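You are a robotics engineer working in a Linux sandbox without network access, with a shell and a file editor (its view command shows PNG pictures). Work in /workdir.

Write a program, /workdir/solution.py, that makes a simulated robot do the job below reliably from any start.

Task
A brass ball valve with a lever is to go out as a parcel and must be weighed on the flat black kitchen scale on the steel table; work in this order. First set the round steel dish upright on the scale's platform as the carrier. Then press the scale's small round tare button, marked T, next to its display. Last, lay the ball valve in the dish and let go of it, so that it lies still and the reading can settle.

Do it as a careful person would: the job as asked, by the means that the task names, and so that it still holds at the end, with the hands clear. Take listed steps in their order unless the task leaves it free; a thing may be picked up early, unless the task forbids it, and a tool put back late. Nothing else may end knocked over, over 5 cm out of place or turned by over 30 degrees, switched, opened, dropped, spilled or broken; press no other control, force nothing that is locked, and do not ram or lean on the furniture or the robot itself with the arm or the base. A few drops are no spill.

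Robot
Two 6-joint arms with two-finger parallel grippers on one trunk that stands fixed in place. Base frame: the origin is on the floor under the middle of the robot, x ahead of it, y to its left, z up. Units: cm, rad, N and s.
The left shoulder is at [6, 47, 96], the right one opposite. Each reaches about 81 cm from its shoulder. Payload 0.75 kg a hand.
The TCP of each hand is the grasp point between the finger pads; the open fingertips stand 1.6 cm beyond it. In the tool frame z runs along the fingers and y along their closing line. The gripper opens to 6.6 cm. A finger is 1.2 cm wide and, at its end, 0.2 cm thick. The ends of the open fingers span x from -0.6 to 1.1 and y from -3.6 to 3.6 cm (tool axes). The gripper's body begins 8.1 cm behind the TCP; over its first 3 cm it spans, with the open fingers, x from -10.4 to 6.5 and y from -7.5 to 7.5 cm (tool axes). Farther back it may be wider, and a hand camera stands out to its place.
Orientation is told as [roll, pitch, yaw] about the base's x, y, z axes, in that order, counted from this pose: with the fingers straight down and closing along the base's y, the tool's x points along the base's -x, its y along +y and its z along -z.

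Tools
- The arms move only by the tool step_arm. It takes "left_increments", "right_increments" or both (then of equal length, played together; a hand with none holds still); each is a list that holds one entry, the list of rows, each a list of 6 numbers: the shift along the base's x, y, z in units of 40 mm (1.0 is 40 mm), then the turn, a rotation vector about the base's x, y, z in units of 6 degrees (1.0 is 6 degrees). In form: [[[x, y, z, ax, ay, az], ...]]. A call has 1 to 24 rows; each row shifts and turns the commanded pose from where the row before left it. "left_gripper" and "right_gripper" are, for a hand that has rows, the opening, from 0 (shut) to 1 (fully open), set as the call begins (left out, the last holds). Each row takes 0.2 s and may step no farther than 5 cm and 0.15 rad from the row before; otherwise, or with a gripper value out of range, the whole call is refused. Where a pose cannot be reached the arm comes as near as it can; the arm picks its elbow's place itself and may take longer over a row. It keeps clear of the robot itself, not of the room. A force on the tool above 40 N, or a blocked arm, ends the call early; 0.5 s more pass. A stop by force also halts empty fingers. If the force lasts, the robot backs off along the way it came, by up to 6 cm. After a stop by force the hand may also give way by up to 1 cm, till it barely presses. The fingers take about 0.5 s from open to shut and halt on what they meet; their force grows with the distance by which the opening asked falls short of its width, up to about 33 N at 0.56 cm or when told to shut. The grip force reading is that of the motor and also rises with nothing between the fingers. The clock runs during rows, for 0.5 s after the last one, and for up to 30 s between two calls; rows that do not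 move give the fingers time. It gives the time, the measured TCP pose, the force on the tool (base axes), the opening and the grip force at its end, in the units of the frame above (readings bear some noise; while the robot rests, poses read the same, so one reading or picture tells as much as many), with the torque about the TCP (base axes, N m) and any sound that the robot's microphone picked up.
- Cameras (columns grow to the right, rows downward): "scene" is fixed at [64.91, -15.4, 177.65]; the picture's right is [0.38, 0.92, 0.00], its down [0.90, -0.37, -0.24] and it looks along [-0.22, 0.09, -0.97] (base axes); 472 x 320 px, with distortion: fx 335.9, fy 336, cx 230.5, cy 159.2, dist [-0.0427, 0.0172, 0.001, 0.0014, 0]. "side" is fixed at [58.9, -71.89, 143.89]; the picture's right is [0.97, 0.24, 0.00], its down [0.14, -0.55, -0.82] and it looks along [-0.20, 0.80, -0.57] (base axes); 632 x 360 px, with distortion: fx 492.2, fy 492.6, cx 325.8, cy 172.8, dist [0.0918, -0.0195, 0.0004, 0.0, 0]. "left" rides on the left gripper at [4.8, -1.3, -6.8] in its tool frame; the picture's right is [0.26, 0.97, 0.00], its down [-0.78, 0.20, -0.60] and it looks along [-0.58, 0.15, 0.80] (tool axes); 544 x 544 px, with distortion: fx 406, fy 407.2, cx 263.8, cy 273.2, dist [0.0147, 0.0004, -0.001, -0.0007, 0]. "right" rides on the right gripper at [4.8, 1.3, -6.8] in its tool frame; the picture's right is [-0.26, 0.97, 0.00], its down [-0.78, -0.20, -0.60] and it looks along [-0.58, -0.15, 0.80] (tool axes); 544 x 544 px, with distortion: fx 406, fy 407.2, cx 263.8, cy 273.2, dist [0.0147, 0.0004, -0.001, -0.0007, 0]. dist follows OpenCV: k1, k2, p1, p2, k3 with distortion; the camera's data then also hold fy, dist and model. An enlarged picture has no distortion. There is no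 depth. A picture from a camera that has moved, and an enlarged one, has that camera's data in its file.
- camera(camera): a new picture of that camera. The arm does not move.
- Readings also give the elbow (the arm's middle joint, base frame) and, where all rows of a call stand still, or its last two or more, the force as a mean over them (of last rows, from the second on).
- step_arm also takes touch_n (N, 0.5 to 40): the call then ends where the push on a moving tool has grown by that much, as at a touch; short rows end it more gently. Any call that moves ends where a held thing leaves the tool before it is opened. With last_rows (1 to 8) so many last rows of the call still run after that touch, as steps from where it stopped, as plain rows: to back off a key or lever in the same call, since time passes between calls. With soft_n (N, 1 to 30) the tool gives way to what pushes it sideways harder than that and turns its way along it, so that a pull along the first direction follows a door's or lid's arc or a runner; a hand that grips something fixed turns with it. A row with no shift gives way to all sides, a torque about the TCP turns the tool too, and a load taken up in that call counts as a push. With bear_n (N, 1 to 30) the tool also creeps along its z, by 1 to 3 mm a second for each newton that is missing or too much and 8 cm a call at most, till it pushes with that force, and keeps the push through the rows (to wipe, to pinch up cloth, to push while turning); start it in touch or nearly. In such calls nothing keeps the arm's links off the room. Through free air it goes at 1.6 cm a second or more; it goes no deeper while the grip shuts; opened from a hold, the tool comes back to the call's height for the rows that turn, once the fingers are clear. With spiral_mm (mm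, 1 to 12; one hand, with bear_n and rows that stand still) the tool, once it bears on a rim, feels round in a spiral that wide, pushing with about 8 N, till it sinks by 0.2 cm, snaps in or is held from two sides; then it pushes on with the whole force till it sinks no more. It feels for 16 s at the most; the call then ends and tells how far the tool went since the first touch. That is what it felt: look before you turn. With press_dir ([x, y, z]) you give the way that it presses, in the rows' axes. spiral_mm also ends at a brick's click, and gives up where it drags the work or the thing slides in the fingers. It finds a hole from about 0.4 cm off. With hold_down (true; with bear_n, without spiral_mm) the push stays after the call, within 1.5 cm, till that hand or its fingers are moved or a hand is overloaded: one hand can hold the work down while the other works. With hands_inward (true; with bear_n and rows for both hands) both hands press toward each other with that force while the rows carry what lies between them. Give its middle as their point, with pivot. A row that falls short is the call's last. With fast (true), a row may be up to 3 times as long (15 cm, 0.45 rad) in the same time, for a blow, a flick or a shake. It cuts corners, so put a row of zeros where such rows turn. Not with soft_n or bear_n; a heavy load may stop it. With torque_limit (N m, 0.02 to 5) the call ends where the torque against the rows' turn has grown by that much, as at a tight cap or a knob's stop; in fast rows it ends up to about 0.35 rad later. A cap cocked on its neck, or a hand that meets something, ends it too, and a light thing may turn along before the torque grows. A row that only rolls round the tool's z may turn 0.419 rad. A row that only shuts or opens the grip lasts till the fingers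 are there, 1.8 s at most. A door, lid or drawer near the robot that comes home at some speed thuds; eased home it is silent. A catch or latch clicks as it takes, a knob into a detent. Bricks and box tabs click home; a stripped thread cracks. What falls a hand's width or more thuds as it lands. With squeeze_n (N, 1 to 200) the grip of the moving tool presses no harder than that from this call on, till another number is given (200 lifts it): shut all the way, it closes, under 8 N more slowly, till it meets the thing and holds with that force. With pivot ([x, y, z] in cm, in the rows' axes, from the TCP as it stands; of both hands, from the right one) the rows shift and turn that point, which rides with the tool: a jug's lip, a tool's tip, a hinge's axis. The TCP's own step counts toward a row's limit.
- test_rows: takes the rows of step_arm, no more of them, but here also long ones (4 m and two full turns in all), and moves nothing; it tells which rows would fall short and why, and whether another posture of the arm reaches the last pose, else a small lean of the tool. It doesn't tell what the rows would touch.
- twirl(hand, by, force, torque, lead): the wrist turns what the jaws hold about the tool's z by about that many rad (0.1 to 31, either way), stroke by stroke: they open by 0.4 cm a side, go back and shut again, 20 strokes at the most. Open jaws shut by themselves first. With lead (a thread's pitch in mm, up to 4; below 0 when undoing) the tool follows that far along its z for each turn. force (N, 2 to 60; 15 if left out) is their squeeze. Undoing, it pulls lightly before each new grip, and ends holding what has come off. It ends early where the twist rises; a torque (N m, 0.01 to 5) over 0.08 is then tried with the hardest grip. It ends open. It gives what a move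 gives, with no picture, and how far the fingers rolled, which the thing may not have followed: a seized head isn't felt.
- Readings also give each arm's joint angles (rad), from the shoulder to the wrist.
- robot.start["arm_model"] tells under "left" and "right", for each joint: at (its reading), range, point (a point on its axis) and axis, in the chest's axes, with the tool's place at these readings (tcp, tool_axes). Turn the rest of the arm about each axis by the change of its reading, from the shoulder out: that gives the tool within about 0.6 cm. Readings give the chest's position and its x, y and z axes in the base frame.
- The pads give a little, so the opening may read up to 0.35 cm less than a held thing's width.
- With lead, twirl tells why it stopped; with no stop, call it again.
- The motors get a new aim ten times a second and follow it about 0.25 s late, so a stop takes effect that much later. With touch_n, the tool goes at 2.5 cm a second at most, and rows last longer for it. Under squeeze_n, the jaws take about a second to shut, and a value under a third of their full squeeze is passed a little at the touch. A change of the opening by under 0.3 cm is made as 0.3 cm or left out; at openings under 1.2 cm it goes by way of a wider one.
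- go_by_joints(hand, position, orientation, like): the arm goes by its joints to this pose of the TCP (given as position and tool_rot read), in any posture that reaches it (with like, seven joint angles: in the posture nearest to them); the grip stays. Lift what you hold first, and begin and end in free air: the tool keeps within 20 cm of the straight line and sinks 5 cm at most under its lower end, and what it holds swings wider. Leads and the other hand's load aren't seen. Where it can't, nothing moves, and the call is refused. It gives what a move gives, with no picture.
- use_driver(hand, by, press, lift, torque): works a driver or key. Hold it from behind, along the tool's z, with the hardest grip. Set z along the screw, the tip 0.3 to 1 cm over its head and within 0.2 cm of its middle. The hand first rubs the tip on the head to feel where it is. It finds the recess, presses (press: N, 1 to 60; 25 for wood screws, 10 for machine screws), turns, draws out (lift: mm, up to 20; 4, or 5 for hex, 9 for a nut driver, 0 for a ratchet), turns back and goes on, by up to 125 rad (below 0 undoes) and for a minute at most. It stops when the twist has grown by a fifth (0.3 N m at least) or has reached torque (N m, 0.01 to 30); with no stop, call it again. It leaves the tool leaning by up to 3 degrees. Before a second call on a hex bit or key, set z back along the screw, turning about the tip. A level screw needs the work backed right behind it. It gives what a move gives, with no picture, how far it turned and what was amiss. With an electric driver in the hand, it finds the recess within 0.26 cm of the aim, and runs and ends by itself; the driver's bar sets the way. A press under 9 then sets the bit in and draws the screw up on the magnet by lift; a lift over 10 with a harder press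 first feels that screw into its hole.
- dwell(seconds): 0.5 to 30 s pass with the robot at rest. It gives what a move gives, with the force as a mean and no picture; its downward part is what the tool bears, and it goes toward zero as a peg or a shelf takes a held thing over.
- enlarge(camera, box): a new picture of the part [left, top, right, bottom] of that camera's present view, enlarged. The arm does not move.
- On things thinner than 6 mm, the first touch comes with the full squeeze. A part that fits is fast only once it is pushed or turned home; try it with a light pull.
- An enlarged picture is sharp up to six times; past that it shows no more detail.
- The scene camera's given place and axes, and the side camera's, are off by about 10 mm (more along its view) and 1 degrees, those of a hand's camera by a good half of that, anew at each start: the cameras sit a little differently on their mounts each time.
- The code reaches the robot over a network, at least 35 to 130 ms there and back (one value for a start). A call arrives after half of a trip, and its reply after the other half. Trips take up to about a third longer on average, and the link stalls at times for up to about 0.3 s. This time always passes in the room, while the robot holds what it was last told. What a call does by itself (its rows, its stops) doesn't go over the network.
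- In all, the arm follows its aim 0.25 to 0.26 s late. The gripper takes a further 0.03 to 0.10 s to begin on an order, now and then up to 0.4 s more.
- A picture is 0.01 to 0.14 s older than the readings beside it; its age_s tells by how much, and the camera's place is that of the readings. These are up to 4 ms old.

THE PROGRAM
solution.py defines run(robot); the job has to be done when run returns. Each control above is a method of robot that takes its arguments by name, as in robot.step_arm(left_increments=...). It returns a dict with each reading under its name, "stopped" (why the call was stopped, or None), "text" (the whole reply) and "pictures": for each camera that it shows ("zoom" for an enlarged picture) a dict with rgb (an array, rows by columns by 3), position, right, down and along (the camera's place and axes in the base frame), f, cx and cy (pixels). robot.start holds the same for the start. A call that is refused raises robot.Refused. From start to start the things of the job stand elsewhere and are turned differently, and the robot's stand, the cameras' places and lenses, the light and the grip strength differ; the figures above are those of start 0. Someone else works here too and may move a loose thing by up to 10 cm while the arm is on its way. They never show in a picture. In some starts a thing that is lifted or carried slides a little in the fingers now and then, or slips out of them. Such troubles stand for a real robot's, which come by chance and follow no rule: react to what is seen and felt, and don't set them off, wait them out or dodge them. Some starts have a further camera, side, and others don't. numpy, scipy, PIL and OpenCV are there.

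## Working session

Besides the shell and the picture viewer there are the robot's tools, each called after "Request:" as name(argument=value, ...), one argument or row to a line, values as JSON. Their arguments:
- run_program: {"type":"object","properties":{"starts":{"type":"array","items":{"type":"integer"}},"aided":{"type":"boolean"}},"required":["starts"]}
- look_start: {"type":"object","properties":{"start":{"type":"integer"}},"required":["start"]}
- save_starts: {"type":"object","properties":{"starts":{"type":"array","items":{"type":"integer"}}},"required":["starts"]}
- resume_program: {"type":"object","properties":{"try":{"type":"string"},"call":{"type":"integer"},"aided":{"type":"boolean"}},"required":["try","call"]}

Start 0 reads:
clock: 0.0
left_position: [28.09, 7.4, 110.16]
left_tool_rot: [0.01, 0.005, 0.0]
left_contact_force: [-0.6, -0.7, 0.5]
left_wrist_torque: [-0.04, 0.0, 0.02]
left_gripper_width: 6.59
left_gripper_force: 0.1
left_joint angles: [1.063, 0.387, 0.0, 0.892, 0.0, 1.874, 1.061]
left_elbow: [14.2, 32.3, 121.5]
right_position: [28.03, -21.7, 112.61]
right_tool_rot: [-0.007, 0.003, 0.0]
right_contact_force: [-0.5, -0.6, 0.3]
right_wrist_torque: [-0.02, -0.02, -0.03]
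right_gripper_width: 6.59
right_gripper_force: 0.1
right_joint angles: [0.855, -0.052, 0.0, 1.412, -0.002, 1.791, 0.853]
right_elbow: [8.91, -43.69, 126.3]
chest position: [0.01, 0.01, 96.0]
chest axes: [[1.0, 0.0, 0.0], [0.0, 1.0, 0.0], [0.0, 0.0, 1.0]]
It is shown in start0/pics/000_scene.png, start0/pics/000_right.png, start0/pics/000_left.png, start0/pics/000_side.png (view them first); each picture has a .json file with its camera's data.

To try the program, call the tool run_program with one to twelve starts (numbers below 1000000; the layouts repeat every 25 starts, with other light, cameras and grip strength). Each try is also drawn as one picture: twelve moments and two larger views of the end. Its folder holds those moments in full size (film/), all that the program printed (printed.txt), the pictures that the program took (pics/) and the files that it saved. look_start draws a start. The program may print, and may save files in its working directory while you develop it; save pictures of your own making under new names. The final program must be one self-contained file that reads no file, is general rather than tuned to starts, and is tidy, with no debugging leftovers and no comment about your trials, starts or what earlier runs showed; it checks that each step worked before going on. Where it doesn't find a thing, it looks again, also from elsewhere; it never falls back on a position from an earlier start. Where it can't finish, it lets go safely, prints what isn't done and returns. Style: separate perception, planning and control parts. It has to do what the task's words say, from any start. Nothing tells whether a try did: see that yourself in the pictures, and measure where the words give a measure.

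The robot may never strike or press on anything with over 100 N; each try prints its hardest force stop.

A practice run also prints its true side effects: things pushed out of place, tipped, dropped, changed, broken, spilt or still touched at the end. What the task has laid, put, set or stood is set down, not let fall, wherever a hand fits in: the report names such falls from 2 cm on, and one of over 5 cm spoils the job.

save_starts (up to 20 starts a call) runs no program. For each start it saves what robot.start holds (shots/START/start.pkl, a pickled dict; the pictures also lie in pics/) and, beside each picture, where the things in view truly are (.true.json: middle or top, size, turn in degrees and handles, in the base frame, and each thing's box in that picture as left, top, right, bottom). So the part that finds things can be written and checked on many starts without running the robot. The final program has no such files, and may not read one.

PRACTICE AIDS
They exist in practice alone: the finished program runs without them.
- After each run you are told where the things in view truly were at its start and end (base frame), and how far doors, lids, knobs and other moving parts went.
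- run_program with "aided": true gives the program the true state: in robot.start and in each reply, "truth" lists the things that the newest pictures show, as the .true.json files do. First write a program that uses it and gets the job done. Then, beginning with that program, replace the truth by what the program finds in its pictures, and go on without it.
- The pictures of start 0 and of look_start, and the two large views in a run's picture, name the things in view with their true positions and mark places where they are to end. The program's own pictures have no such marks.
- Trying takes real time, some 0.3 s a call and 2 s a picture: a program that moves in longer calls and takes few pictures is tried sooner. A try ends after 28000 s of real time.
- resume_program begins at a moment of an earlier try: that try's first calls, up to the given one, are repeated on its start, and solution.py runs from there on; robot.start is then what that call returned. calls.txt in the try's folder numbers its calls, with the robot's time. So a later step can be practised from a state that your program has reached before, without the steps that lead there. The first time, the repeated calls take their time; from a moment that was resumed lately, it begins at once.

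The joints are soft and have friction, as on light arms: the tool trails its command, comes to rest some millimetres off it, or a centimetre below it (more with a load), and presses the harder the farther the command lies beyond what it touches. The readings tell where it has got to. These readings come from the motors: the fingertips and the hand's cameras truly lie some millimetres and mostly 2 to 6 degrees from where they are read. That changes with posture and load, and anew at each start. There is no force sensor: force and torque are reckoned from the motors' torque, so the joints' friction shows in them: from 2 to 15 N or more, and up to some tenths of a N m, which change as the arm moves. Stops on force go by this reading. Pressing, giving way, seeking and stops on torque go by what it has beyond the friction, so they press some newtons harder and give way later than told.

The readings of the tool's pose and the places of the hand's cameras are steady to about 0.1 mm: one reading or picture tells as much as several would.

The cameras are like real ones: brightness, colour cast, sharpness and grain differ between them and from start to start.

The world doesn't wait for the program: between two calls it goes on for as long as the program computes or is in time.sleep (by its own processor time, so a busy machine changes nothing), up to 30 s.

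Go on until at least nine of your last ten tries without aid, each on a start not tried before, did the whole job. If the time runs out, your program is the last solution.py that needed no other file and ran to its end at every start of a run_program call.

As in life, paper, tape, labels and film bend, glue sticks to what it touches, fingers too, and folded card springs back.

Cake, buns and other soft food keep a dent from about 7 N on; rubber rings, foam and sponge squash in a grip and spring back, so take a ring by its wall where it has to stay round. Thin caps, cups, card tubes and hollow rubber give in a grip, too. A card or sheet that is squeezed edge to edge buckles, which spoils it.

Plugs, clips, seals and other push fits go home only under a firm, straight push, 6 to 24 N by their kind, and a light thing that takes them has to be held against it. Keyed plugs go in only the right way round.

```bash
cd /workdir; ls -laR . | head -50; for f in start0/pics/*.json; do echo $f; cat $f; echo; done; nproc; free -g; python3 -V; python3 -c "import cv2, numpy, scipy; print(cv2.__version__, numpy.__version__, scipy.__version__)"; pip list 2>/dev/null
```

```text
.:
total 16
drwxr-xr-x  4 agent agent 4096 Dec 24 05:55 .
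drwxr-xr-x 22 root  root  4096 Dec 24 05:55 ..
drwxr-xr-x  2 agent agent 4096 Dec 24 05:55 pics
drwxr-xr-x  3 agent agent 4096 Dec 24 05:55 start0

./pics:
total 8
drwxr-xr-x 2 agent agent 4096 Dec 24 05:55 .
drwxr-xr-x 4 agent agent 4096 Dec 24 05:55 ..

./start0:
total 12
drwxr-xr-x 3 agent agent 4096 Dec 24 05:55 .
drwxr-xr-x 4 agent agent 4096 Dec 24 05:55 ..
drwxr-xr-x 2 agent agent 4096 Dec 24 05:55 pics

./start0/pics:
total 1316
drwxr-xr-x 2 agent agent   4096 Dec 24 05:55 .
drwxr-xr-x 3 agent agent   4096 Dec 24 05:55 ..
-rw-r--r-- 1 agent agent    272 Jan  1  1970 000_left.json
-rw-r--r-- 1 agent agent 388681 Jan  1  1970 000_left.png
-rw-r--r-- 1 agent agent    275 Jan  1  1970 000_right.json
-rw-r--r-- 1 agent agent 338551 Jan  1  1970 000_right.png
-rw-r--r-- 1 agent agent    271 Jan  1  1970 000_scene.json
-rw-r--r-- 1 agent agent 246526 Jan  1  1970 000_scene.png
-rw-r--r-- 1 agent agent    269 Jan  1  1970 000_side.json
-rw-r--r-- 1 agent agent 341821 Jan  1  1970 000_side.png
start0/pics/000_left.json
{"position": [23.32, 6.06, 116.82], "right": [-0.2546, 0.967, 0.0118], "down": [0.7792, 0.1978, 0.5948], "along": [0.5728, 0.1606, -0.8038], "f": 406.0, "cx": 263.8, "cy": 273.2, "fy": 407.2, "dist": [0.0147, 0.0004, -0.001, -0.0007, 0], "model": "radial", "age_s": 0.046}
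start0/pics/000_right.json
{"position": [23.28, -20.42, 119.5], "right": [0.2564, 0.9665, -0.0077], "down": [0.778, -0.2016, 0.5951], "along": [0.5736, -0.1585, -0.8037], "f": 406.0, "cx": 263.8, "cy": 273.2, "fy": 407.2, "dist": [0.0147, 0.0004, -0.001, -0.0007, 0], "model": "radial", "age_s": 0.014}
start0/pics/000_scene.json
{"position": [64.91, -15.4, 177.65], "right": [0.3801, 0.9249, 0.0], "down": [0.8981, -0.3691, -0.2392], "along": [-0.2212, 0.0909, -0.971], "f": 335.9, "cx": 230.5, "cy": 159.2, "fy": 336.0, "dist": [-0.0427, 0.0172, 0.001, 0.0014, 0], "model": "radial", "age_s": 0.041}
start0/pics/000_side.json
{"position": [58.9, -71.89, 143.89], "right": [0.9705, 0.2411, 0.0], "down": [0.1369, -0.5513, -0.823], "along": [-0.1984, 0.7987, -0.5681], "f": 492.2, "cx": 325.8, "cy": 172.8, "fy": 492.6, "dist": [0.0918, -0.0195, 0.0004, 0.0, 0], "model": "radial", "age_s": 0.019}
2
               total        used        free      shared  buff/cache   available
Mem:               3           0           3           0           0           3
Swap:              0           0           0
Python 3.13.15
4.12.0 2.3.5 1.16.1
```

View /workdir/start0/pics/000_scene.png

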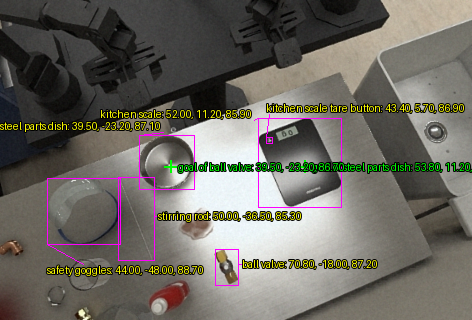

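View /workdir/start0/pics/000_right.png

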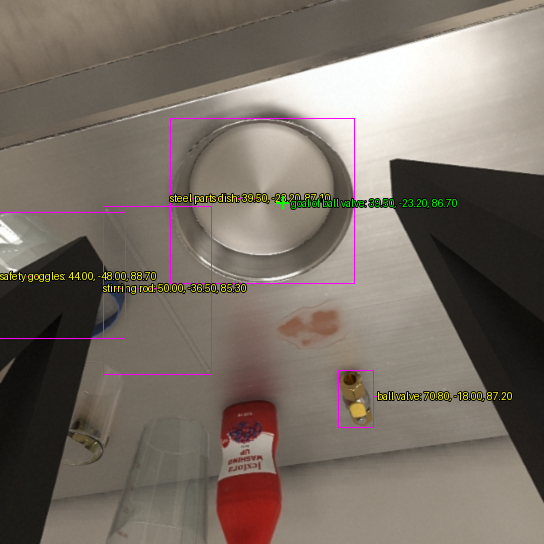

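View /workdir/start0/pics/000_left.png

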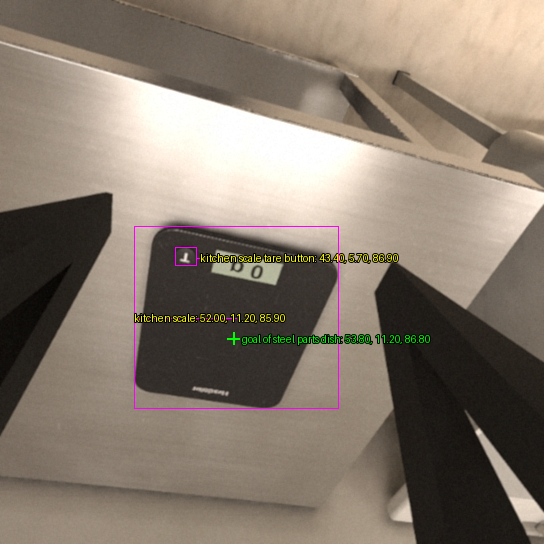

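View /workdir/start0/pics/000_side.png

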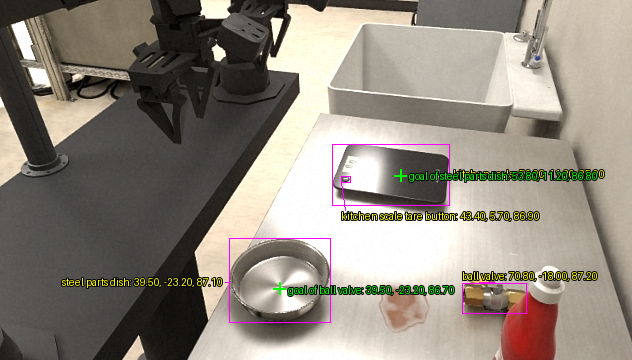

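Request:
save_starts(
  starts=[0,1,2,3,4,5,6,7,8,9,10,11,12,13,14,15,16,17,18,19],
)

```text
shots/0: start.pkl, pics/000_scene.true.json, pics/000_right.true.json, pics/000_left.true.json, pics/000_side.true.json
shots/1: start.pkl, pics/000_scene.true.json, pics/000_right.true.json, pics/000_left.true.json, pics/000_side.true.json
shots/2: start.pkl, pics/000_scene.true.json, pics/000_right.true.json, pics/000_left.true.json, pics/000_side.true.json
shots/3: start.pkl, pics/000_scene.true.json, pics/000_right.true.json, pics/000_left.true.json, pics/000_side.true.json
shots/4: start.pkl, pics/000_scene.true.json, pics/000_right.true.json, pics/000_left.true.json, pics/000_side.true.json
shots/5: start.pkl, pics/000_scene.true.json, pics/000_right.true.json, pics/000_left.true.json, pics/000_side.true.json
shots/6: start.pkl, pics/000_scene.true.json, pics/000_right.true.json, pics/000_left.true.json, pics/000_side.true.json
shots/7: start.pkl, pics/000_scene.true.json, pics/000_right.true.json, pics/000_left.true.json, pics/000_side.true.json
shots/8: start.pkl, pics/000_scene.true.json, pics/000_right.true.json, pics/000_left.true.json, pics/000_side.true.json
shots/9: start.pkl, pics/000_scene.true.json, pics/000_right.true.json, pics/000_left.true.json, pics/000_side.true.json
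shots/10: start.pkl, pics/000_scene.true.json, pics/000_right.true.json, pics/000_left.true.json, pics/000_side.true.json
shots/11: start.pkl, pics/000_scene.true.json, pics/000_right.true.json, pics/000_left.true.json, pics/000_side.true.json
shots/12: start.pkl, pics/000_scene.true.json, pics/000_right.true.json, pics/000_left.true.json, pics/000_side.true.json
shots/13: start.pkl, pics/000_scene.true.json, pics/000_right.true.json, pics/000_left.true.json, pics/000_side.true.json
shots/14: start.pkl, pics/000_scene.true.json, pics/000_right.true.json, pics/000_left.true.json, pics/000_side.true.json
shots/15: start.pkl, pics/000_scene.true.json, pics/000_right.true.json, pics/000_left.true.json, pics/000_side.true.json
shots/16: start.pkl, pics/000_scene.true.json, pics/000_right.true.json, pics/000_left.true.json, pics/000_side.true.json
shots/17: start.pkl, pics/000_scene.true.json, pics/000_right.true.json, pics/000_left.true.json, pics/000_side.true.json
shots/18: start.pkl, pics/000_scene.true.json, pics/000_right.true.json, pics/000_left.true.json, pics/000_side.true.json
shots/19: start.pkl, pics/000_scene.true.json, pics/000_right.true.json, pics/000_left.true.json, pics/000_side.true.json
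```

Request:
save_starts(
  starts=[20,21,22,23,24,25,26,27,28,29,30,31,32,33,34,35,36,37,38,39],
)

```text
shots/20: start.pkl, pics/000_scene.true.json, pics/000_right.true.json, pics/000_left.true.json, pics/000_side.true.json
shots/21: start.pkl, pics/000_scene.true.json, pics/000_right.true.json, pics/000_left.true.json, pics/000_side.true.json
shots/22: start.pkl, pics/000_scene.true.json, pics/000_right.true.json, pics/000_left.true.json, pics/000_side.true.json
shots/23: start.pkl, pics/000_scene.true.json, pics/000_right.true.json, pics/000_left.true.json, pics/000_side.true.json
shots/24: start.pkl, pics/000_scene.true.json, pics/000_right.true.json, pics/000_left.true.json, pics/000_side.true.json
shots/25: start.pkl, pics/000_scene.true.json, pics/000_right.true.json, pics/000_left.true.json, pics/000_side.true.json
shots/26: start.pkl, pics/000_scene.true.json, pics/000_right.true.json, pics/000_left.true.json, pics/000_side.true.json
shots/27: start.pkl, pics/000_scene.true.json, pics/000_right.true.json, pics/000_left.true.json, pics/000_side.true.json
shots/28: start.pkl, pics/000_scene.true.json, pics/000_right.true.json, pics/000_left.true.json, pics/000_side.true.json
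shots/29: start.pkl, pics/000_scene.true.json, pics/000_right.true.json, pics/000_left.true.json, pics/000_side.true.json
shots/30: start.pkl, pics/000_scene.true.json, pics/000_right.true.json, pics/000_left.true.json, pics/000_side.true.json
shots/31: start.pkl, pics/000_scene.true.json, pics/000_right.true.json, pics/000_left.true.json, pics/000_side.true.json
shots/32: start.pkl, pics/000_scene.true.json, pics/000_right.true.json, pics/000_left.true.json, pics/000_side.true.json
shots/33: start.pkl, pics/000_scene.true.json, pics/000_right.true.json, pics/000_left.true.json, pics/000_side.true.json
shots/34: start.pkl, pics/000_scene.true.json, pics/000_right.true.json, pics/000_left.true.json, pics/000_side.true.json
shots/35: start.pkl, pics/000_scene.true.json, pics/000_right.true.json, pics/000_left.true.json, pics/000_side.true.json
shots/36: start.pkl, pics/000_scene.true.json, pics/000_right.true.json, pics/000_left.true.json, pics/000_side.true.json
shots/37: start.pkl, pics/000_scene.true.json, pics/000_right.true.json, pics/000_left.true.json, pics/000_side.true.json
shots/38: start.pkl, pics/000_scene.true.json, pics/000_right.true.json, pics/000_left.true.json, pics/000_side.true.json
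shots/39: start.pkl, pics/000_scene.true.json, pics/000_right.true.json, pics/000_left.true.json, pics/000_side.true.json
```

```bash
cd /workdir; ls shots/0 shots/0/pics; cat shots/0/pics/000_scene.true.json; echo; python3 -c "
import pickle,pprint
d=pickle.load(open('shots/0/start.pkl','rb'))
for k,v in d.items():
    if k=='pictures':
        for c,p in v.items(): print(c,{a:(b.shape if a=='rgb' else b) for a,b in p.items()})
    else: print(k,':',v)
"
```

```text
shots/0:
pics
start.pkl

shots/0/pics:
000_left.json
000_left.png
000_left.true.json
000_right.json
000_right.png
000_right.true.json
000_scene.json
000_scene.png
000_scene.true.json
000_side.json
000_side.png
000_side.true.json
{"time_s": 0.0, "things": [{"name": "steel parts dish", "centre": [39.5, -23.2, 87.1], "size": [15.0, 14.6, 4.2], "yaw": -26.0, "tilt": 0, "foot_top_z": [85.0, 89.2], "box": [139, 135, 194, 189]}, {"name": "kitchen scale pan", "top": [53.8, 11.2, 86.8], "size": [14.6, 14.0], "yaw": -90.0}, {"name": "kitchen scale tare button", "centre": [43.4, 5.7, 86.9], "handles": [[43.4, 5.7, 87.1]], "moves": "slides", "axis": [0.0, 0.0, -1.0], "now": -0.0, "shut_open": [0.0, 0.2], "box": [266, 137, 272, 143]}, {"name": "ball valve", "centre": [70.8, -18.0, 87.2], "size": [8.5, 3.4, 4.4], "yaw": -175.0, "tilt": 0, "foot_top_z": [85.0, 89.4], "box": [215, 249, 238, 285]}, {"name": "kitchen scale", "centre": [52.0, 11.2, 85.9], "size": [17.0, 22.0, 1.8], "yaw": -90.0, "tilt": 0, "foot_top_z": [85.0, 86.8], "box": [258, 118, 341, 207]}, {"name": "stirring rod", "centre": [50.0, -36.5, 85.3], "size": [25.0, 0.7, 0.7], "yaw": 4.0, "tilt": 0, "foot_top_z": [85.0, 85.7], "box": [118, 177, 154, 260]}, {"name": "safety goggles", "centre": [44.0, -48.0, 88.7], "size": [16.4, 15.9, 7.6], "yaw": -70.0, "tilt":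 1, "foot_top_z": [84.9, 92.6], "box": [47, 178, 120, 244]}]}
stopped : None
text : clock: 0.0
left_position: [28.09, 7.4, 110.16]
left_tool_rot: [0.01, 0.005, 0.0]
left_contact_force: [-0.6, -0.7, 0.5]
left_wrist_torque: [-0.04, 0.0, 0.02]
left_gripper_width: 6.59
left_gripper_force: 0.1
left_joint angles: [1.063, 0.387, 0.0, 0.892, 0.0, 1.874, 1.061]
left_elbow: [14.2, 32.3, 121.5]
right_position: [28.03, -21.7, 112.61]
right_tool_rot: [-0.007, 0.003, 0.0]
right_contact_force: [-0.5, -0.6, 0.3]
right_wrist_torque: [-0.02, -0.02, -0.03]
right_gripper_width: 6.59
right_gripper_force: 0.1
right_joint angles: [0.855, -0.052, 0.0, 1.412, -0.002, 1.791, 0.853]
right_elbow: [8.91, -43.69, 126.3]
chest position: [0.01, 0.01, 96.0]
chest axes: [[1.0, 0.0, 0.0], [0.0, 1.0, 0.0], [0.0, 0.0, 1.0]]
clock : 0.0
left_position : [28.09, 7.4, 110.16]
left_tool_rot : [0.01, 0.005, 0.0]
left_contact_force : [-0.6, -0.7, 0.5]
left_wrist_torque : [-0.04, 0.0, 0.02]
left_gripper_width : 6.59
left_gripper_force : 0.1
left_joint angles : [1.063, 0.387, 0.0, 0.892, 0.0, 1.874, 1.061]
left_elbow : [14.2, 32.3, 121.5]
right_position : [28.03, -21.7, 112.61]
right_tool_rot : [-0.007, 0.003, 0.0]
right_contact_force : [-0.5, -0.6, 0.3]
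right_wrist_torque : [-0.02, -0.02, -0.03]
right_gripper_width : 6.59
right_gripper_force : 0.1
right_joint angles : [0.855, -0.052, 0.0, 1.412, -0.002, 1.791, 0.853]
right_elbow : [8.91, -43.69, 126.3]
chest position : [0.01, 0.01, 96.0]
chest axes : [[1.0, 0.0, 0.0], [0.0, 1.0, 0.0], [0.0, 0.0, 1.0]]
scene {'position': array([ 64.91, -15.4 , 177.65]), 'right': array([0.3801, 0.9249, 0.    ]), 'down': array([ 0.8981, -0.3691, -0.2392]), 'along': array([-0.2212,  0.0909, -0.971 ]), 'f': 335.9, 'cx': 230.5, 'cy': 159.2, 'fy': 336.0, 'dist': array([-0.0427,  0.0172,  0.001 ,  0.0014,  0.    ]), 'model': 'radial', 'age_s': 0.041, 'rgb': (320, 472, 3)}
right {'position': array([ 23.28, -20.42, 119.5 ]), 'right': array([ 0.2564,  0.9665, -0.0077]), 'down': array([ 0.778 , -0.2016,  0.5951]), 'along': array([ 0.5736, -0.1585, -0.8037]), 'f': 406.0, 'cx': 263.8, 'cy': 273.2, 'fy': 407.2, 'dist': array([ 0.0147,  0.0004, -0.001 , -0.0007,  0.    ]), 'model': 'radial', 'age_s': 0.014, 'rgb': (544, 544, 3)}
left {'position': array([ 23.32,   6.06, 116.82]), 'right': array([-0.2546,  0.967 ,  0.0118]), 'down': array([0.7792, 0.1978, 0.5948]), 'along': array([ 0.5728,  0.1606, -0.8038]), 'f': 406.0, 'cx': 263.8, 'cy': 273.2, 'fy': 407.2, 'dist': array([ 0.0147,  0.0004, -0.001 , -0.0007,  0.    ]), 'model': 'radial', 'age_s': 0.046, 'rgb': (544, 544, 3)}
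side {'position': array([ 58.9 , -71.89, 143.89]), 'right': array([0.9705, 0.2411, 0.    ]), 'down': array([ 0.1369, -0.5513, -0.823 ]), 'along': array([-0.1984,  0.7987, -0.5681]), 'f': 492.2, 'cx': 325.8, 'cy': 172.8, 'fy': 492.6, 'dist': array([ 0.0918, -0.0195,  0.0004,  0.    ,  0.    ]), 'model': 'radial', 'age_s': 0.019, 'rgb': (360, 632, 3)}
arm_model : {'left': {'at': [1.06221, 0.38799, 0.0, 0.89151, 0.0, 1.87483, 1.06099], 'range': [[-3.05433, 3.05433], [-1.81514, 1.22173], [0.0, 0.0], [0.03491, 3.10669], [-3.05433, 3.05433], [-1.8326, 2.19911], [-3.05433, 3.05433]], 'point': [[6.0, 47.0, -4.8], [6.0, 47.0, 0.0], [6.0, 47.0, 0.0], [14.21, 32.27, 25.52], [23.54, 15.54, 31.26], [28.2, 7.18, 34.14], [28.14, 7.29, 23.66]], 'axis': [[0.0, 0.0, -1.0], [0.8734, 0.487, 0.0], [0.0, 0.0, 0.0], [0.8734, 0.487, 0.0], [-0.4664, 0.8366, -0.2873], [0.8734, 0.4869, 0.0], [0.0061, -0.011, 0.9999]], 'slides': [False, False, False, False, False, False, False], 'tcp': [28.09, 7.4, 14.17], 'tool_axes': [[-1.0, 0.0004, 0.0054], [0.0005, 0.9999, 0.011], [-0.0054, 0.011, -0.9999]]}, 'right': {'at': [0.85521, -0.05288, 0.0, 1.41215, -0.00105, 1.79053, 0.85347], 'range': [[-3.05433, 3.05433], [-1.81514, 1.22173], [0.0, 0.0], [0.03491, 3.10669], [-3.05433, 3.05433], [-1.8326, 2.19911], [-3.05433, 3.05433]], 'point': [[6.0, -47.0, -4.81], [6.0, -47.0, 0.0], [6.0, -47.0, 0.0], [8.86, -43.71, 30.27], [21.69, -28.95, 34.47], [28.1, -21.57, 36.57], [28.05, -21.64, 26.1]], 'axis': [[0.0, 0.0, 1.0], [-0.7547, 0.656, 0.0], [0.0, 0.0, 0.0], [-0.7547, 0.656, 0.0], [0.6414, 0.7379, 0.21], [-0.7546, 0.6562, -0.001], [-0.0046, -0.0068, -1.0]], 'slides': [False, False, False, False, False, False, False], 'tcp': [28.02, -21.71, 16.6], 'tool_axes': [[-1.0, -0.0007, 0.0038], [-0.0007, 1.0, -0.0068], [-0.0038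, -0.0068, -1.0]]}}
```

```bash
cd /workdir; cat > tab.py <<'E'
import json,pickle,glob,sys
for s in range(0,40):
    d=pickle.load(open(f'shots/{s}/start.pkl','rb'))
    things={}
    for f in glob.glob(f'shots/{s}/pics/*.true.json'):
        for t in json.load(open(f))['things']: things[t['name']]=t
    print('==',s,list(d['pictures']),d['left_position'],d['right_position'],d['chest position'], 'scene',d['pictures']['scene']['position'],d['pictures']['scene']['rgb'].shape,d['pictures']['scene']['f'], d['pictures']['left']['rgb'].shape, d['pictures']['left']['f'])
    for n,t in sorted(things.items()):
        print('    ',n,t.get('centre',t.get('top')),t.get('size'),t.get('yaw'),t.get('tilt'),t.get('foot_top_z'))
E
python3 tab.py | head -220
```

```text
== 0 ['scene', 'right', 'left', 'side'] [28.09, 7.4, 110.16] [28.03, -21.7, 112.61] [0.01, 0.01, 96.0] scene [ 64.91 -15.4  177.65] (320, 472, 3) 335.9 (544, 544, 3) 406.0
     ball valve [70.8, -18.0, 87.2] [8.5, 3.4, 4.4] -175.0 0 [85.0, 89.4]
     kitchen scale [52.0, 11.2, 85.9] [17.0, 22.0, 1.8] -90.0 0 [85.0, 86.8]
     kitchen scale pan [53.8, 11.2, 86.8] [14.6, 14.0] -90.0 None None
     kitchen scale tare button [43.4, 5.7, 86.9] None None None None
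     safety goggles [44.0, -48.0, 88.7] [16.4, 15.9, 7.6] -70.0 1 [84.9, 92.6]
     steel parts dish [39.5, -23.2, 87.1] [15.0, 14.6, 4.2] -26.0 0 [85.0, 89.2]
     stirring rod [50.0, -36.5, 85.3] [25.0, 0.7, 0.7] 4.0 0 [85.0, 85.7]
== 1 ['scene', 'right', 'left', 'side'] [33.86, 10.32, 104.48] [32.26, -14.63, 104.56] [-0.01, -0.01, 96.01] scene [ 62.14 -10.4  175.57] (320, 472, 3) 321.4 (544, 544, 3) 406.0
     ball valve [65.5, -14.4, 87.2] [8.5, 3.4, 4.4] 15.0 0 [85.0, 89.4]
     ball valve lever [66.9, -14.0, 89.8] None None None None
     kitchen scale [52.0, 13.4, 85.9] [17.0, 22.0, 1.8] -90.0 0 [85.0, 86.8]
     kitchen scale pan [53.8, 13.4, 86.8] [14.6, 14.0] -90.0 None None
     kitchen scale tare button [43.4, 7.9, 86.9] None None None None
     steel parts dish [40.8, -11.1, 87.1] [15.0, 14.6, 4.2] 55.0 0 [85.0, 89.2]
     stirring rod [50.0, -46.5, 85.3] [25.0, 0.7, 0.7] 4.0 0 [85.0, 85.7]
     washing-up liquid [72.0, -30.6, 96.2] [7.8, 5.0, 22.5] -90.0 0 [85.0, 107.5]
== 2 ['scene', 'right', 'left', 'side'] [34.15, 24.23, 108.85] [33.73, -10.87, 104.47] [0.0, -0.01, 96.0] scene [ 77.09  -7.29 210.19] (320, 472, 3) 411.3 (544, 544, 3) 406.0
     ball valve [61.6, 7.3, 87.2] [8.5, 3.4, 4.4] -44.0 0 [85.0, 89.4]
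     ball valve lever [62.7, 6.3, 89.8] None None None None
     kitchen scale [52.0, 23.4, 85.9] [17.0, 22.0, 1.8] -90.0 0 [85.0, 86.8]
     kitchen scale pan [53.8, 23.4, 86.8] [14.6, 14.0] -90.0 None None
     kitchen scale tare button [43.4, 17.9, 86.9] None None None None
     steel parts dish [38.7, -8.0, 87.1] [15.0, 14.6, 4.2] -115.0 0 [85.0, 89.2]
     stirring rod [50.0, -41.5, 85.3] [25.0, 0.7, 0.7] 4.0 0 [85.0, 85.7]
     washing-up liquid [72.0, -20.6, 96.2] [7.8, 5.0, 22.5] -90.0 0 [85.0, 107.5]
== 3 ['scene', 'right', 'left', 'side'] [28.0, 7.66, 110.11] [27.88, -21.84, 115.29] [-0.0, -0.01, 96.0] scene [ 57.8   -7.54 180.3 ] (320, 472, 3) 272.9 (544, 544, 3) 406.0
     ball valve [75.0, -17.4, 87.2] [8.5, 3.4, 4.4] 46.0 0 [85.0, 89.4]
     kitchen scale [57.0, 8.0, 85.9] [17.0, 22.0, 1.8] -90.0 0 [85.0, 86.8]
     kitchen scale pan [58.8, 8.0, 86.8] [14.6, 14.0] -90.0 None None
     kitchen scale tare button [48.4, 2.5, 86.9] None None None None
     steel parts dish [41.3, -21.8, 87.1] [15.0, 14.6, 4.2] -22.0 0 [85.0, 89.2]
     stirring rod [50.0, -46.5, 85.3] [25.0, 0.7, 0.7] 4.0 0 [85.0, 85.7]
== 4 ['scene', 'right', 'left', 'side'] [28.89, 2.73, 104.4] [34.74, -23.26, 107.83] [-0.01, 0.01, 96.0] scene [ 60.93  -7.2  180.52] (320, 472, 3) 383.5 (544, 544, 3) 406.0
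     ball valve [58.4, -30.0, 87.2] [8.5, 3.4, 4.4] -1.0 0 [85.0, 89.4]
     ball valve lever [59.9, -30.0, 89.8] None None None None
     kitchen scale [52.0, 11.2, 85.9] [17.0, 22.0, 1.8] -90.0 0 [85.0, 86.8]
     kitchen scale pan [53.8, 11.2, 86.8] [14.6, 14.0] -90.0 None None
     kitchen scale tare button [43.4, 5.7, 86.9] None None None None
     lab beaker [59.8, -50.0, 89.7] [7.5, 7.1, 9.5] 0.0 0 [85.0, 94.5]
     safety goggles [44.0, -48.0, 88.7] [16.4, 15.9, 7.6] -70.0 1 [84.9, 92.6]
     steel parts dish [41.6, -22.7, 87.1] [15.0, 14.6, 4.2] -38.0 0 [85.0, 89.2]
     stirring rod [50.0, -36.5, 85.3] [25.0, 0.7, 0.7] 4.0 0 [85.0, 85.7]
     washing-up liquid [72.0, -32.8, 96.2] [7.8, 5.0, 22.5] -90.0 0 [85.0, 107.5]
== 5 ['scene', 'right', 'left', 'side'] [27.17, 10.28, 110.05] [36.36, -20.66, 104.59] [0.01, -0.0, 96.0] scene [ 56.86  -6.34 178.82] (320, 472, 3) 341.8 (544, 544, 3) 406.0
     ball valve [61.4, -9.7, 87.2] [8.5, 3.4, 4.4] -156.0 0 [85.0, 89.4]
     ball valve lever [60.0, -10.3, 89.8] None None None None
     kitchen scale [48.0, 13.0, 85.9] [17.0, 22.0, 1.8] -90.0 0 [85.0, 86.8]
     kitchen scale pan [49.8, 13.0, 86.8] [14.6, 14.0] -90.0 None None
     kitchen scale tare button [39.4, 7.5, 86.9] None None None None
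     lab beaker [59.8, -55.0, 89.7] [7.5, 7.1, 9.5] 0.0 0 [85.0, 94.5]
     safety goggles [44.0, -53.0, 88.7] [16.4, 15.9, 7.6] -70.0 1 [84.9, 92.6]
     steel parts dish [38.1, -20.4, 87.1] [15.0, 14.6, 4.2] 18.0 0 [85.0, 89.2]
     stirring rod [50.0, -41.5, 85.3] [25.0, 0.7, 0.7] 4.0 0 [85.0, 85.7]
     washing-up liquid [68.0, -31.0, 96.2] [7.8, 5.0, 22.5] -90.0 0 [85.0, 107.5]
== 6 ['scene', 'right', 'left', 'side'] [27.42, 9.46, 107.37] [27.75, -8.41, 106.56] [0.01, 0.01, 96.0] scene [ 40.5   -7.66 177.28] (320, 472, 3) 411.3 (544, 544, 3) 406.0
     ball valve [66.3, -13.3, 87.2] [8.5, 3.4, 4.4] -120.0 0 [85.0, 89.4]
     ball valve lever [65.6, -14.6, 89.8] None None None None
     kitchen scale [52.0, 15.6, 85.9] [17.0, 22.0, 1.8] -90.0 0 [85.0, 86.8]
     kitchen scale pan [53.8, 15.6, 86.8] [14.6, 14.0] -90.0 None None
     kitchen scale tare button [43.4, 10.1, 86.9] None None None None
     steel parts dish [48.3, -4.9, 87.1] [15.0, 14.6, 4.2] 131.0 0 [85.0, 89.2]
== 7 ['scene', 'right', 'left', 'side'] [28.38, 5.97, 104.43] [31.3, -16.61, 104.58] [-0.0, -0.0, 96.02] scene [ 55.31 -23.56 173.9 ] (320, 472, 3) 411.3 (544, 544, 3) 406.0
     ball valve [67.8, -7.7, 87.2] [8.5, 3.4, 4.4] 125.0 0 [85.0, 89.4]
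     ball valve lever [66.9, -6.5, 89.8] None None None None
     kitchen scale [52.0, 8.9, 85.9] [17.0, 22.0, 1.8] -90.0 0 [85.0, 86.8]
     kitchen scale pan [53.8, 8.9, 86.8] [14.6, 14.0] -90.0 None None
     kitchen scale tare button [43.4, 3.4, 86.9] None None None None
     steel parts dish [43.7, -15.1, 87.1] [15.0, 14.6, 4.2] -55.0 0 [85.0, 89.2]
== 8 ['scene', 'right', 'left', 'side'] [28.74, 4.05, 104.4] [33.7, -24.88, 110.84] [-0.02, -0.01, 96.0] scene [ 60.96   3.77 176.13] (320, 472, 3) 308.8 (544, 544, 3) 406.0
     ball valve [65.7, -12.1, 87.2] [8.5, 3.4, 4.4] 27.0 0 [85.0, 89.4]
     ball valve lever [67.0, -11.4, 89.8] None None None None
     kitchen scale [48.3, 8.0, 85.9] [17.0, 22.0, 1.8] -90.0 0 [85.0, 86.8]
     kitchen scale pan [50.1, 8.0, 86.8] [14.6, 14.0] -90.0 None None
     kitchen scale tare button [39.7, 2.5, 86.9] None None None None
     safety goggles [44.0, -58.0, 88.7] [16.4, 15.9, 7.6] -70.0 1 [84.9, 92.6]
     steel parts dish [37.5, -25.8, 87.1] [15.0, 14.6, 4.2] 98.0 0 [85.0, 89.2]
     stirring rod [50.0, -46.5, 85.3] [25.0, 0.7, 0.7] 4.0 0 [85.0, 85.7]
     washing-up liquid [68.3, -36.0, 96.2] [7.8, 5.0, 22.5] -90.0 0 [85.0, 107.5]
== 9 ['scene', 'right', 'left', 'side'] [27.73, 8.58, 108.06] [30.54, -18.0, 107.21] [0.01, -0.01, 96.0] scene [ 56.28  -4.58 178.33] (320, 472, 3) 330.9 (544, 544, 3) 406.0
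     ball valve [71.2, -18.6, 87.2] [8.5, 3.4, 4.4] -136.0 0 [85.0, 89.4]
     ball valve lever [70.1, -19.6, 89.8] None None None None
     kitchen scale [52.0, 8.0, 85.9] [17.0, 22.0, 1.8] -90.0 0 [85.0, 86.8]
     kitchen scale pan [53.8, 8.0, 86.8] [14.6, 14.0] -90.0 None None
     kitchen scale tare button [43.4, 2.5, 86.9] None None None None
     steel parts dish [49.0, -17.3, 87.1] [15.0, 14.6, 4.2] -138.0 0 [85.0, 89.2]
== 10 ['scene', 'right', 'left', 'side'] [31.47, 16.32, 104.61] [28.3, -6.31, 104.41] [-0.0, 0.0, 96.0] scene [ 36.81  11.95 182.18] (320, 472, 3) 411.3 (544, 544, 3) 406.0
     ball valve [53.2, -12.4, 87.2] [8.5, 3.4, 4.4] 29.0 0 [85.0, 89.4]
     ball valve lever [54.5, -11.7, 89.8] None None None None
     kitchen scale [57.0, 21.7, 85.9] [17.0, 22.0, 1.8] -90.0 0 [85.0, 86.8]
     kitchen scale pan [58.8, 21.7, 86.8] [14.6, 14.0] -90.0 None None
     kitchen scale tare button [48.4, 16.2, 86.9] None None None None
     steel parts dish [44.1, 0.9, 87.1] [15.0, 14.6, 4.2] -97.0 0 [85.0, 89.2]
== 11 ['scene', 'right', 'left', 'side'] [27.84, 8.27, 107.24] [34.78, -23.25, 107.91] [0.01, -0.01, 96.01] scene [ 53.48  -7.15 183.11] (320, 472, 3) 411.3 (544, 544, 3) 406.0
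     ball valve [60.3, -15.5, 87.2] [8.5, 3.4, 4.4] 102.0 0 [85.0, 89.4]
     ball valve lever [60.0, -14.0, 89.8] None None None None
     kitchen scale [63.0, 8.0, 85.9] [17.0, 22.0, 1.8] -90.0 0 [85.0, 86.8]
     kitchen scale pan [64.8, 8.0, 86.8] [14.6, 14.0] -90.0 None None
     kitchen scale tare button [54.4, 2.5, 86.9] None None None None
     safety goggles [44.0, -58.0, 88.7] [16.4, 15.9, 7.6] -70.0 1 [84.9, 92.6]
     steel parts dish [42.5, -14.9, 87.1] [15.0, 14.6, 4.2] -161.0 0 [85.0, 89.2]
     stirring rod [50.0, -46.5, 85.3] [25.0, 0.7, 0.7] 4.0 0 [85.0, 85.7]
== 12 ['scene', 'right', 'left', 'side'] [26.59, 11.72, 108.03] [29.78, -19.2, 111.78] [-0.0, -0.01, 95.99] scene [ 54.81  19.59 174.59] (320, 472, 3) 370.7 (544, 544, 3) 406.0
     ball valve [66.5, -14.1, 87.2] [8.5, 3.4, 4.4] 12.0 0 [85.0, 89.4]
     ball valve lever [68.0, -13.8, 89.8] None None None None
     kitchen scale [52.0, 11.8, 85.9] [17.0, 22.0, 1.8] -90.0 0 [85.0, 86.8]
     kitchen scale pan [53.8, 11.8, 86.8] [14.6, 14.0] -90.0 None None
     kitchen scale tare button [43.4, 6.3, 86.9] None None None None
     steel parts dish [45.8, -11.5, 87.1] [15.0, 14.6, 4.2] 88.0 0 [85.0, 89.2]
     stirring rod [50.0, -46.5, 85.3] [25.0, 0.7, 0.7] 4.0 0 [85.0, 85.7]
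== 13 ['scene', 'right', 'left', 'side'] [28.67, 4.37, 104.44] [37.2, -24.29, 104.58] [0.0, 0.0, 95.98] scene [ 58.62  14.82 175.16] (320, 472, 3) 400.0 (544, 544, 3) 406.0
     ball valve [75.3, -17.5, 87.2] [8.5, 3.4, 4.4] 83.0 0 [85.0, 89.4]
     ball valve lever [75.5, -16.0, 89.8] None None None None
     kitchen scale [58.1, 8.0, 85.9] [17.0, 22.0, 1.8] -90.0 0 [85.0, 86.8]
     kitchen scale pan [59.9, 8.0, 86.8] [14.6, 14.0] -90.0 None None
     kitchen scale tare button [49.5, 2.5, 86.9] None None None None
     lab beaker [59.8, -60.0, 89.7] [7.5, 7.1, 9.5] 0.0 0 [85.0, 94.5]
     safety goggles [44.0, -58.0, 88.7] [16.4, 15.9, 7.6] -70.0 1 [84.9, 92.6]
     steel parts dish [48.1, -18.5, 87.1] [15.0, 14.6, 4.2] 87.0 0 [85.0, 89.2]
     stirring rod [50.0, -46.5, 85.3] [25.0, 0.7, 0.7] 4.0 0 [85.0, 85.7]
     washing-up liquid [78.1, -36.0, 96.2] [7.8, 5.0, 22.5] -90.0 0 [85.0, 107.5]
== 14 ['scene', 'right', 'left', 'side'] [26.48, 11.8, 110.41] [34.0, -9.9, 104.5] [0.0, 0.02, 96.01] scene [ 66.04  -7.99 211.67] (320, 472, 3) 411.3 (544, 544, 3) 406.0
     ball valve [55.5, -11.1, 87.2] [8.5, 3.4, 4.4] -33.0 0 [85.0, 89.4]
     ball valve lever [56.8, -11.9, 89.8] None None None None
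     kitchen scale [52.0, 19.0, 85.9] [17.0, 22.0, 1.8] -90.0 0 [85.0, 86.8]
     kitchen scale pan [53.8, 19.0, 86.8] [14.6, 14.0] -90.0 None None
     kitchen scale tare button [43.4, 13.5, 86.9] None None None None
     safety goggles [44.0, -43.0, 88.7] [16.4, 15.9, 7.6] -70.0 1 [84.9, 92.6]
     steel parts dish [40.3, 1.0, 87.1] [15.0, 14.6, 4.2] 172.0 0 [85.0, 89.2]
     stirring rod [50.0, -31.5, 85.3] [25.0, 0.7, 0.7] 4.0 0 [85.0, 85.7]
     washing-up liquid [72.0, -25.0, 96.2] [7.8, 5.0, 22.5] -90.0 0 [85.0, 107.5]
== 15 ['scene', 'right', 'left', 'side'] [27.81, 8.18, 107.62] [26.48, -11.67, 109.64] [0.02, 0.01, 96.01] scene [ 66.09  19.71 214.27] (320, 472, 3) 411.3 (544, 544, 3) 406.0
     ball valve [74.1, -15.7, 87.2] [8.5, 3.4, 4.4] 42.0 0 [85.0, 89.4]
     kitchen scale [52.0, 16.0, 85.9] [17.0, 22.0, 1.8] -90.0 0 [85.0, 86.8]
     kitchen scale pan [53.8, 16.0, 86.8] [14.6, 14.0] -90.0 None None
     kitchen scale tare button [43.4, 10.5, 86.9] None None None None
     steel parts dish [40.9, -13.1, 87.1] [15.0, 14.6, 4.2] -108.0 0 [85.0, 89.2]
     stirring rod [50.0, -41.5, 85.3] [25.0, 0.7, 0.7] 4.0 0 [85.0, 85.7]
== 16 ['scene', 'right', 'left', 'side'] [31.44, 16.49, 110.53] [34.19, -9.27, 104.49] [0.01, 0.01, 96.0] scene [ 47.65   7.17 177.3 ] (320, 472, 3) 360.5 (544, 544, 3) 406.0
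     ball valve [65.1, -7.5, 87.2] [8.5, 3.4, 4.4] 53.0 0 [85.0, 89.4]
     ball valve lever [66.0, -6.3, 89.8] None None None None
     kitchen scale [48.7, 18.0, 85.9] [17.0, 22.0, 1.8] -90.0 0 [85.0, 86.8]
     kitchen scale pan [50.5, 18.0, 86.8] [14.6, 14.0] -90.0 None None
     kitchen scale tare button [40.1, 12.5, 86.9] None None None None
     safety goggles [44.0, -48.0, 88.7] [16.4, 15.9, 7.6] -70.0 1 [84.9, 92.6]
     steel parts dish [45.3, -5.5, 87.1] [15.0, 14.6, 4.2] -121.0 0 [85.0, 89.2]
     stirring rod [50.0, -36.5, 85.3] [25.0, 0.7, 0.7] 4.0 0 [85.0, 85.7]
     washing-up liquid [68.7, -26.0, 96.2] [7.8, 5.0, 22.5] -90.0 0 [85.0, 107.5]
== 17 ['scene', 'right', 'left', 'side'] [27.03, 10.54, 110.78] [33.77, -10.72, 104.51] [-0.01, -0.01, 95.98] scene [ 67.34  -2.15 177.13] (320, 472, 3) 396.9 (544, 544, 3) 406.0
     ball valve [56.1, -13.2, 87.2] [8.5, 3.4, 4.4] -88.0 0 [85.0, 89.4]
     ball valve lever [56.2, -14.7, 89.8] None None None None
     kitchen scale [52.0, 21.8, 85.9] [17.0, 22.0, 1.8] -90.0 0 [85.0, 86.8]
     kitchen scale pan [53.8, 21.8, 86.8] [14.6, 14.0] -90.0 None None
     kitchen scale tare button [43.4, 16.3, 86.9] None None None None
     safety goggles [44.0, -48.0, 88.7] [16.4, 15.9, 7.6] -70.0 1 [84.9, 92.6]
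     steel parts dish [37.7, -5.6, 87.1] [15.0, 14.6, 4.2] 12.0 0 [85.0, 89.2]
     stirring rod [50.0, -36.5, 85.3] [25.0, 0.7, 0.7] 4.0 0 [85.0, 85.7]
     washing-up liquid [72.0, -22.2, 96.2] [7.8, 5.0, 22.5] -90.0 0 [85.0, 107.5]
== 18 ['scene', 'right', 'left', 'side'] [31.44, 16.37, 104.57] [28.66, -4.41, 104.53] [-0.01, -0.01, 95.99] scene [ 41.36  36.76 177.43] (320, 472, 3) 368.9 (544, 544, 3) 406.0
     ball valve [62.6, -5.3, 87.2] [8.5, 3.4, 4.4] 162.0 0 [85.0, 89.4]
     ball valve lever [61.2, -4.8, 89.8] None None None None
     kitchen scale [52.0, 28.6, 85.9] [17.0, 22.0, 1.8] -90.0 0 [85.0, 86.8]
     kitchen scale pan [53.8, 28.6, 86.8] [14.6, 14.0] -90.0 None None
     kitchen scale tare button [43.4, 23.1, 86.9] None None None None
     safety goggles [44.0, -43.0, 88.7] [16.4, 15.9, 7.6] -70.0 1 [84.9, 92.6]
     steel parts dish [39.8, -4.8, 87.1] [15.0, 14.6, 4.2] 93.0 0 [85.0, 89.2]
     stirring rod [50.0, -31.5, 85.3] [25.0, 0.7, 0.7] 4.0 0 [85.0, 85.7]
== 19 ['scene', 'right', 'left', 'side'] [42.13, 28.92, 104.57] [32.84, -13.14, 104.56] [0.01, -0.0, 95.99] scene [ 61.25   8.93 178.18] (320, 472, 3) 349.0 (544, 544, 3) 406.0
     ball valve [62.3, -4.4, 87.2] [8.5, 3.4, 4.4] 37.0 0 [85.0, 89.4]
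     ball valve lever [63.5, -3.5, 89.8] None None None None
     kitchen scale [52.0, 23.8, 85.9] [17.0, 22.0, 1.8] -90.0 0 [85.0, 86.8]
     kitchen scale pan [53.8, 23.8, 86.8] [14.6, 14.0] -90.0 None None
     kitchen scale tare button [43.4, 18.3, 86.9] None None None None
     safety goggles [44.0, -48.0, 88.7] [16.4, 15.9, 7.6] -70.0 1 [84.9, 92.6]
     steel parts dish [40.7, -5.3, 87.1] [15.0, 14.6, 4.2] -149.0 0 [85.0, 89.2]
     stirring rod [50.0, -36.5, 85.3] [25.0, 0.7, 0.7] 4.0 0 [85.0, 85.7]
     washing-up liquid [72.0, -20.2, 96.2] [7.8, 5.0, 22.5] -90.0 0 [85.0, 107.5]
== 20 ['scene', 'right', 'left', 'side'] [36.54, 27.29, 108.68] [28.23, -6.8, 108.95] [-0.0, -0.01, 95.98] scene [ 68.2   -5.58 174.81] (320, 472, 3) 409.1 (544, 544, 3) 406.0
     ball valve [64.0, 8.9, 87.2] [8.5, 3.4, 4.4] 2.0 0 [85.0, 89.4]
     ball valve lever [65.5, 8.9, 89.8] None None None None
     kitchen scale [52.0, 27.4, 85.9] [17.0, 22.0, 1.8] -90.0 0 [85.0, 86.8]
     kitchen scale pan [53.8, 27.4, 86.8] [14.6, 14.0] -90.0 None None
     kitchen scale tare button [43.4, 21.9, 86.9] None None None None
     steel parts dish [49.2, -5.0, 87.1] [15.0, 14.6, 4.2] -159.0 0 [85.0, 89.2]
     stirring rod [50.0, -36.5, 85.3] [25.0, 0.7, 0.7] 4.0 0 [85.0, 85.7]
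== 21 ['scene', 'right', 'left', 'side'] [33.77, 10.57, 104.48] [25.9, -13.06, 111.02] [0.0, -0.01, 95.99] scene [ 36.96   1.64 177.4 ] (320, 472, 3) 388.3 (544, 544, 3) 406.0
     ball valve [66.2, -8.5, 87.2] [8.5, 3.4, 4.4] -12.0 0 [85.0, 89.4]
     ball valve lever [67.7, -8.8, 89.8] None None None None
     kitchen scale [52.0, 7.4, 85.9] [17.0, 22.0, 1.8] -90.0 0 [85.0, 86.8]
     kitchen scale pan [53.8, 7.4, 86.8] [14.6, 14.0] -90.0 None None
     kitchen scale tare button [43.4, 1.9, 86.9] None None None None
     steel parts dish [40.6, -18.4, 87.1] [15.0, 14.6, 4.2] 99.0 0 [85.0, 89.2]
== 22 ['scene', 'right', 'left', 'side'] [33.89, 10.32, 104.51] [29.17, -20.1, 112.68] [0.01, -0.01, 95.99] scene [ 73.3    2.26 176.79] (320, 472, 3) 311.1 (544, 544, 3) 406.0
     ball valve [68.3, -10.3, 87.2] [8.5, 3.4, 4.4] 0.0 0 [85.0, 89.4]
     ball valve lever [69.8, -10.3, 89.8] None None None None
     kitchen scale [59.8, 8.0, 85.9] [17.0, 22.0, 1.8] -90.0 0 [85.0, 86.8]
     kitchen scale pan [61.6, 8.0, 86.8] [14.6, 14.0] -90.0 None None
     kitchen scale tare button [51.2, 2.5, 86.9] None None None None
     steel parts dish [39.7, -17.1, 87.1] [15.0, 14.6, 4.2] -120.0 0 [85.0, 89.2]
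     stirring rod [50.0, -46.5, 85.3] [25.0, 0.7, 0.7] 4.0 0 [85.0, 85.7]
== 23 ['scene', 'right', 'left', 'side'] [27.37, 9.58, 108.45] [26.93, -10.78, 110.49] [0.01, 0.0, 96.0] scene [ 31.1   15.97 180.81] (320, 472, 3) 411.3 (544, 544, 3) 406.0
     ball valve [65.4, 3.3, 87.2] [8.5, 3.4, 4.4] -120.0 0 [85.0, 89.4]
     ball valve lever [64.6, 2.0, 89.8] None None None None
     kitchen scale [57.4, 18.0, 85.9] [17.0, 22.0, 1.8] -90.0 0 [85.0, 86.8]
     kitchen scale pan [59.2, 18.0, 86.8] [14.6, 14.0] -90.0 None None
     kitchen scale tare button [48.8, 12.5, 86.9] None None None None
     steel parts dish [44.4, -14.6, 87.1] [15.0, 14.6, 4.2] 34.0 0 [85.0, 89.2]
     stirring rod [50.0, -36.5, 85.3] [25.0, 0.7, 0.7] 4.0 0 [85.0, 85.7]
== 24 ['scene', 'right', 'left', 'side'] [28.85, 2.98, 104.41] [27.78, -22.03, 115.89] [0.01, 0.01, 96.0] scene [ 56.98   8.31 177.25] (320, 472, 3) 408.6 (544, 544, 3) 406.0
     ball valve [71.8, -30.9, 87.2] [8.5, 3.4, 4.4] -52.0 0 [85.0, 89.4]
     kitchen scale [52.0, 2.5, 85.9] [17.0, 22.0, 1.8] -90.0 0 [85.0, 86.8]
     kitchen scale pan [53.8, 2.5, 86.8] [14.6, 14.0] -90.0 None None
     kitchen scale tare button [43.4, -3.0, 86.9] None None None None
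     steel parts dish [45.6, -23.8, 87.1] [15.0, 14.6, 4.2] -82.0 0 [85.0, 89.2]
== 25 ['scene', 'right', 'left', 'side'] [27.84, 8.33, 108.04] [36.37, -20.68, 104.61] [0.01, -0.01, 95.99] scene [ 39.55   1.02 180.06] (320, 472, 3) 381.9 (544, 544, 3) 406.0
     ball valve [70.8, -18.0, 87.2] [8.5, 3.4, 4.4] -175.0 0 [85.0, 89.4]
     ball valve lever [69.3, -18.1, 89.8] None None None None
     kitchen scale [52.0, 11.2, 85.9] [17.0, 22.0, 1.8] -90.0 0 [85.0, 86.8]
     kitchen scale pan [53.8, 11.2, 86.8] [14.6, 14.0] -90.0 None None
     kitchen scale tare button [43.4, 5.7, 86.9] None None None None
```

```bash
cd /workdir; mkdir -p v; cat > mont.py <<'E'
import sys,cv2,numpy as np
def mont(ims,cols,w,h,labels=None):
    rows=(len(ims)+cols-1)//cols
    M=np.zeros((rows*h,cols*w,3),np.uint8)
    for i,im in enumerate(ims):
        s=min(w/im.shape[1],h/im.shape[0])
        r=cv2.resize(im,(int(im.shape[1]*s),int(im.shape[0]*s)),interpolation=cv2.INTER_AREA if s<1 else cv2.INTER_CUBIC)
        if labels: cv2.putText(r,str(labels[i]),(4,18),0,0.6,(0,255,0),2)
        M[(i//cols)*h:(i//cols)*h+r.shape[0],(i%cols)*w:(i%cols)*w+r.shape[1]]=r
    return M
if __name__=='__main__':
    for k,(a,b) in enumerate([(0,12),(12,25)]):
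        ims=[cv2.imread(f'shots/{s}/pics/000_scene.png') for s in range(a,b)]
        cv2.imwrite(f'v/scene{k}.png',mont(ims,4,472,340,list(range(a,b))))
E
python3 mont.py
```

```text
(no output)
```

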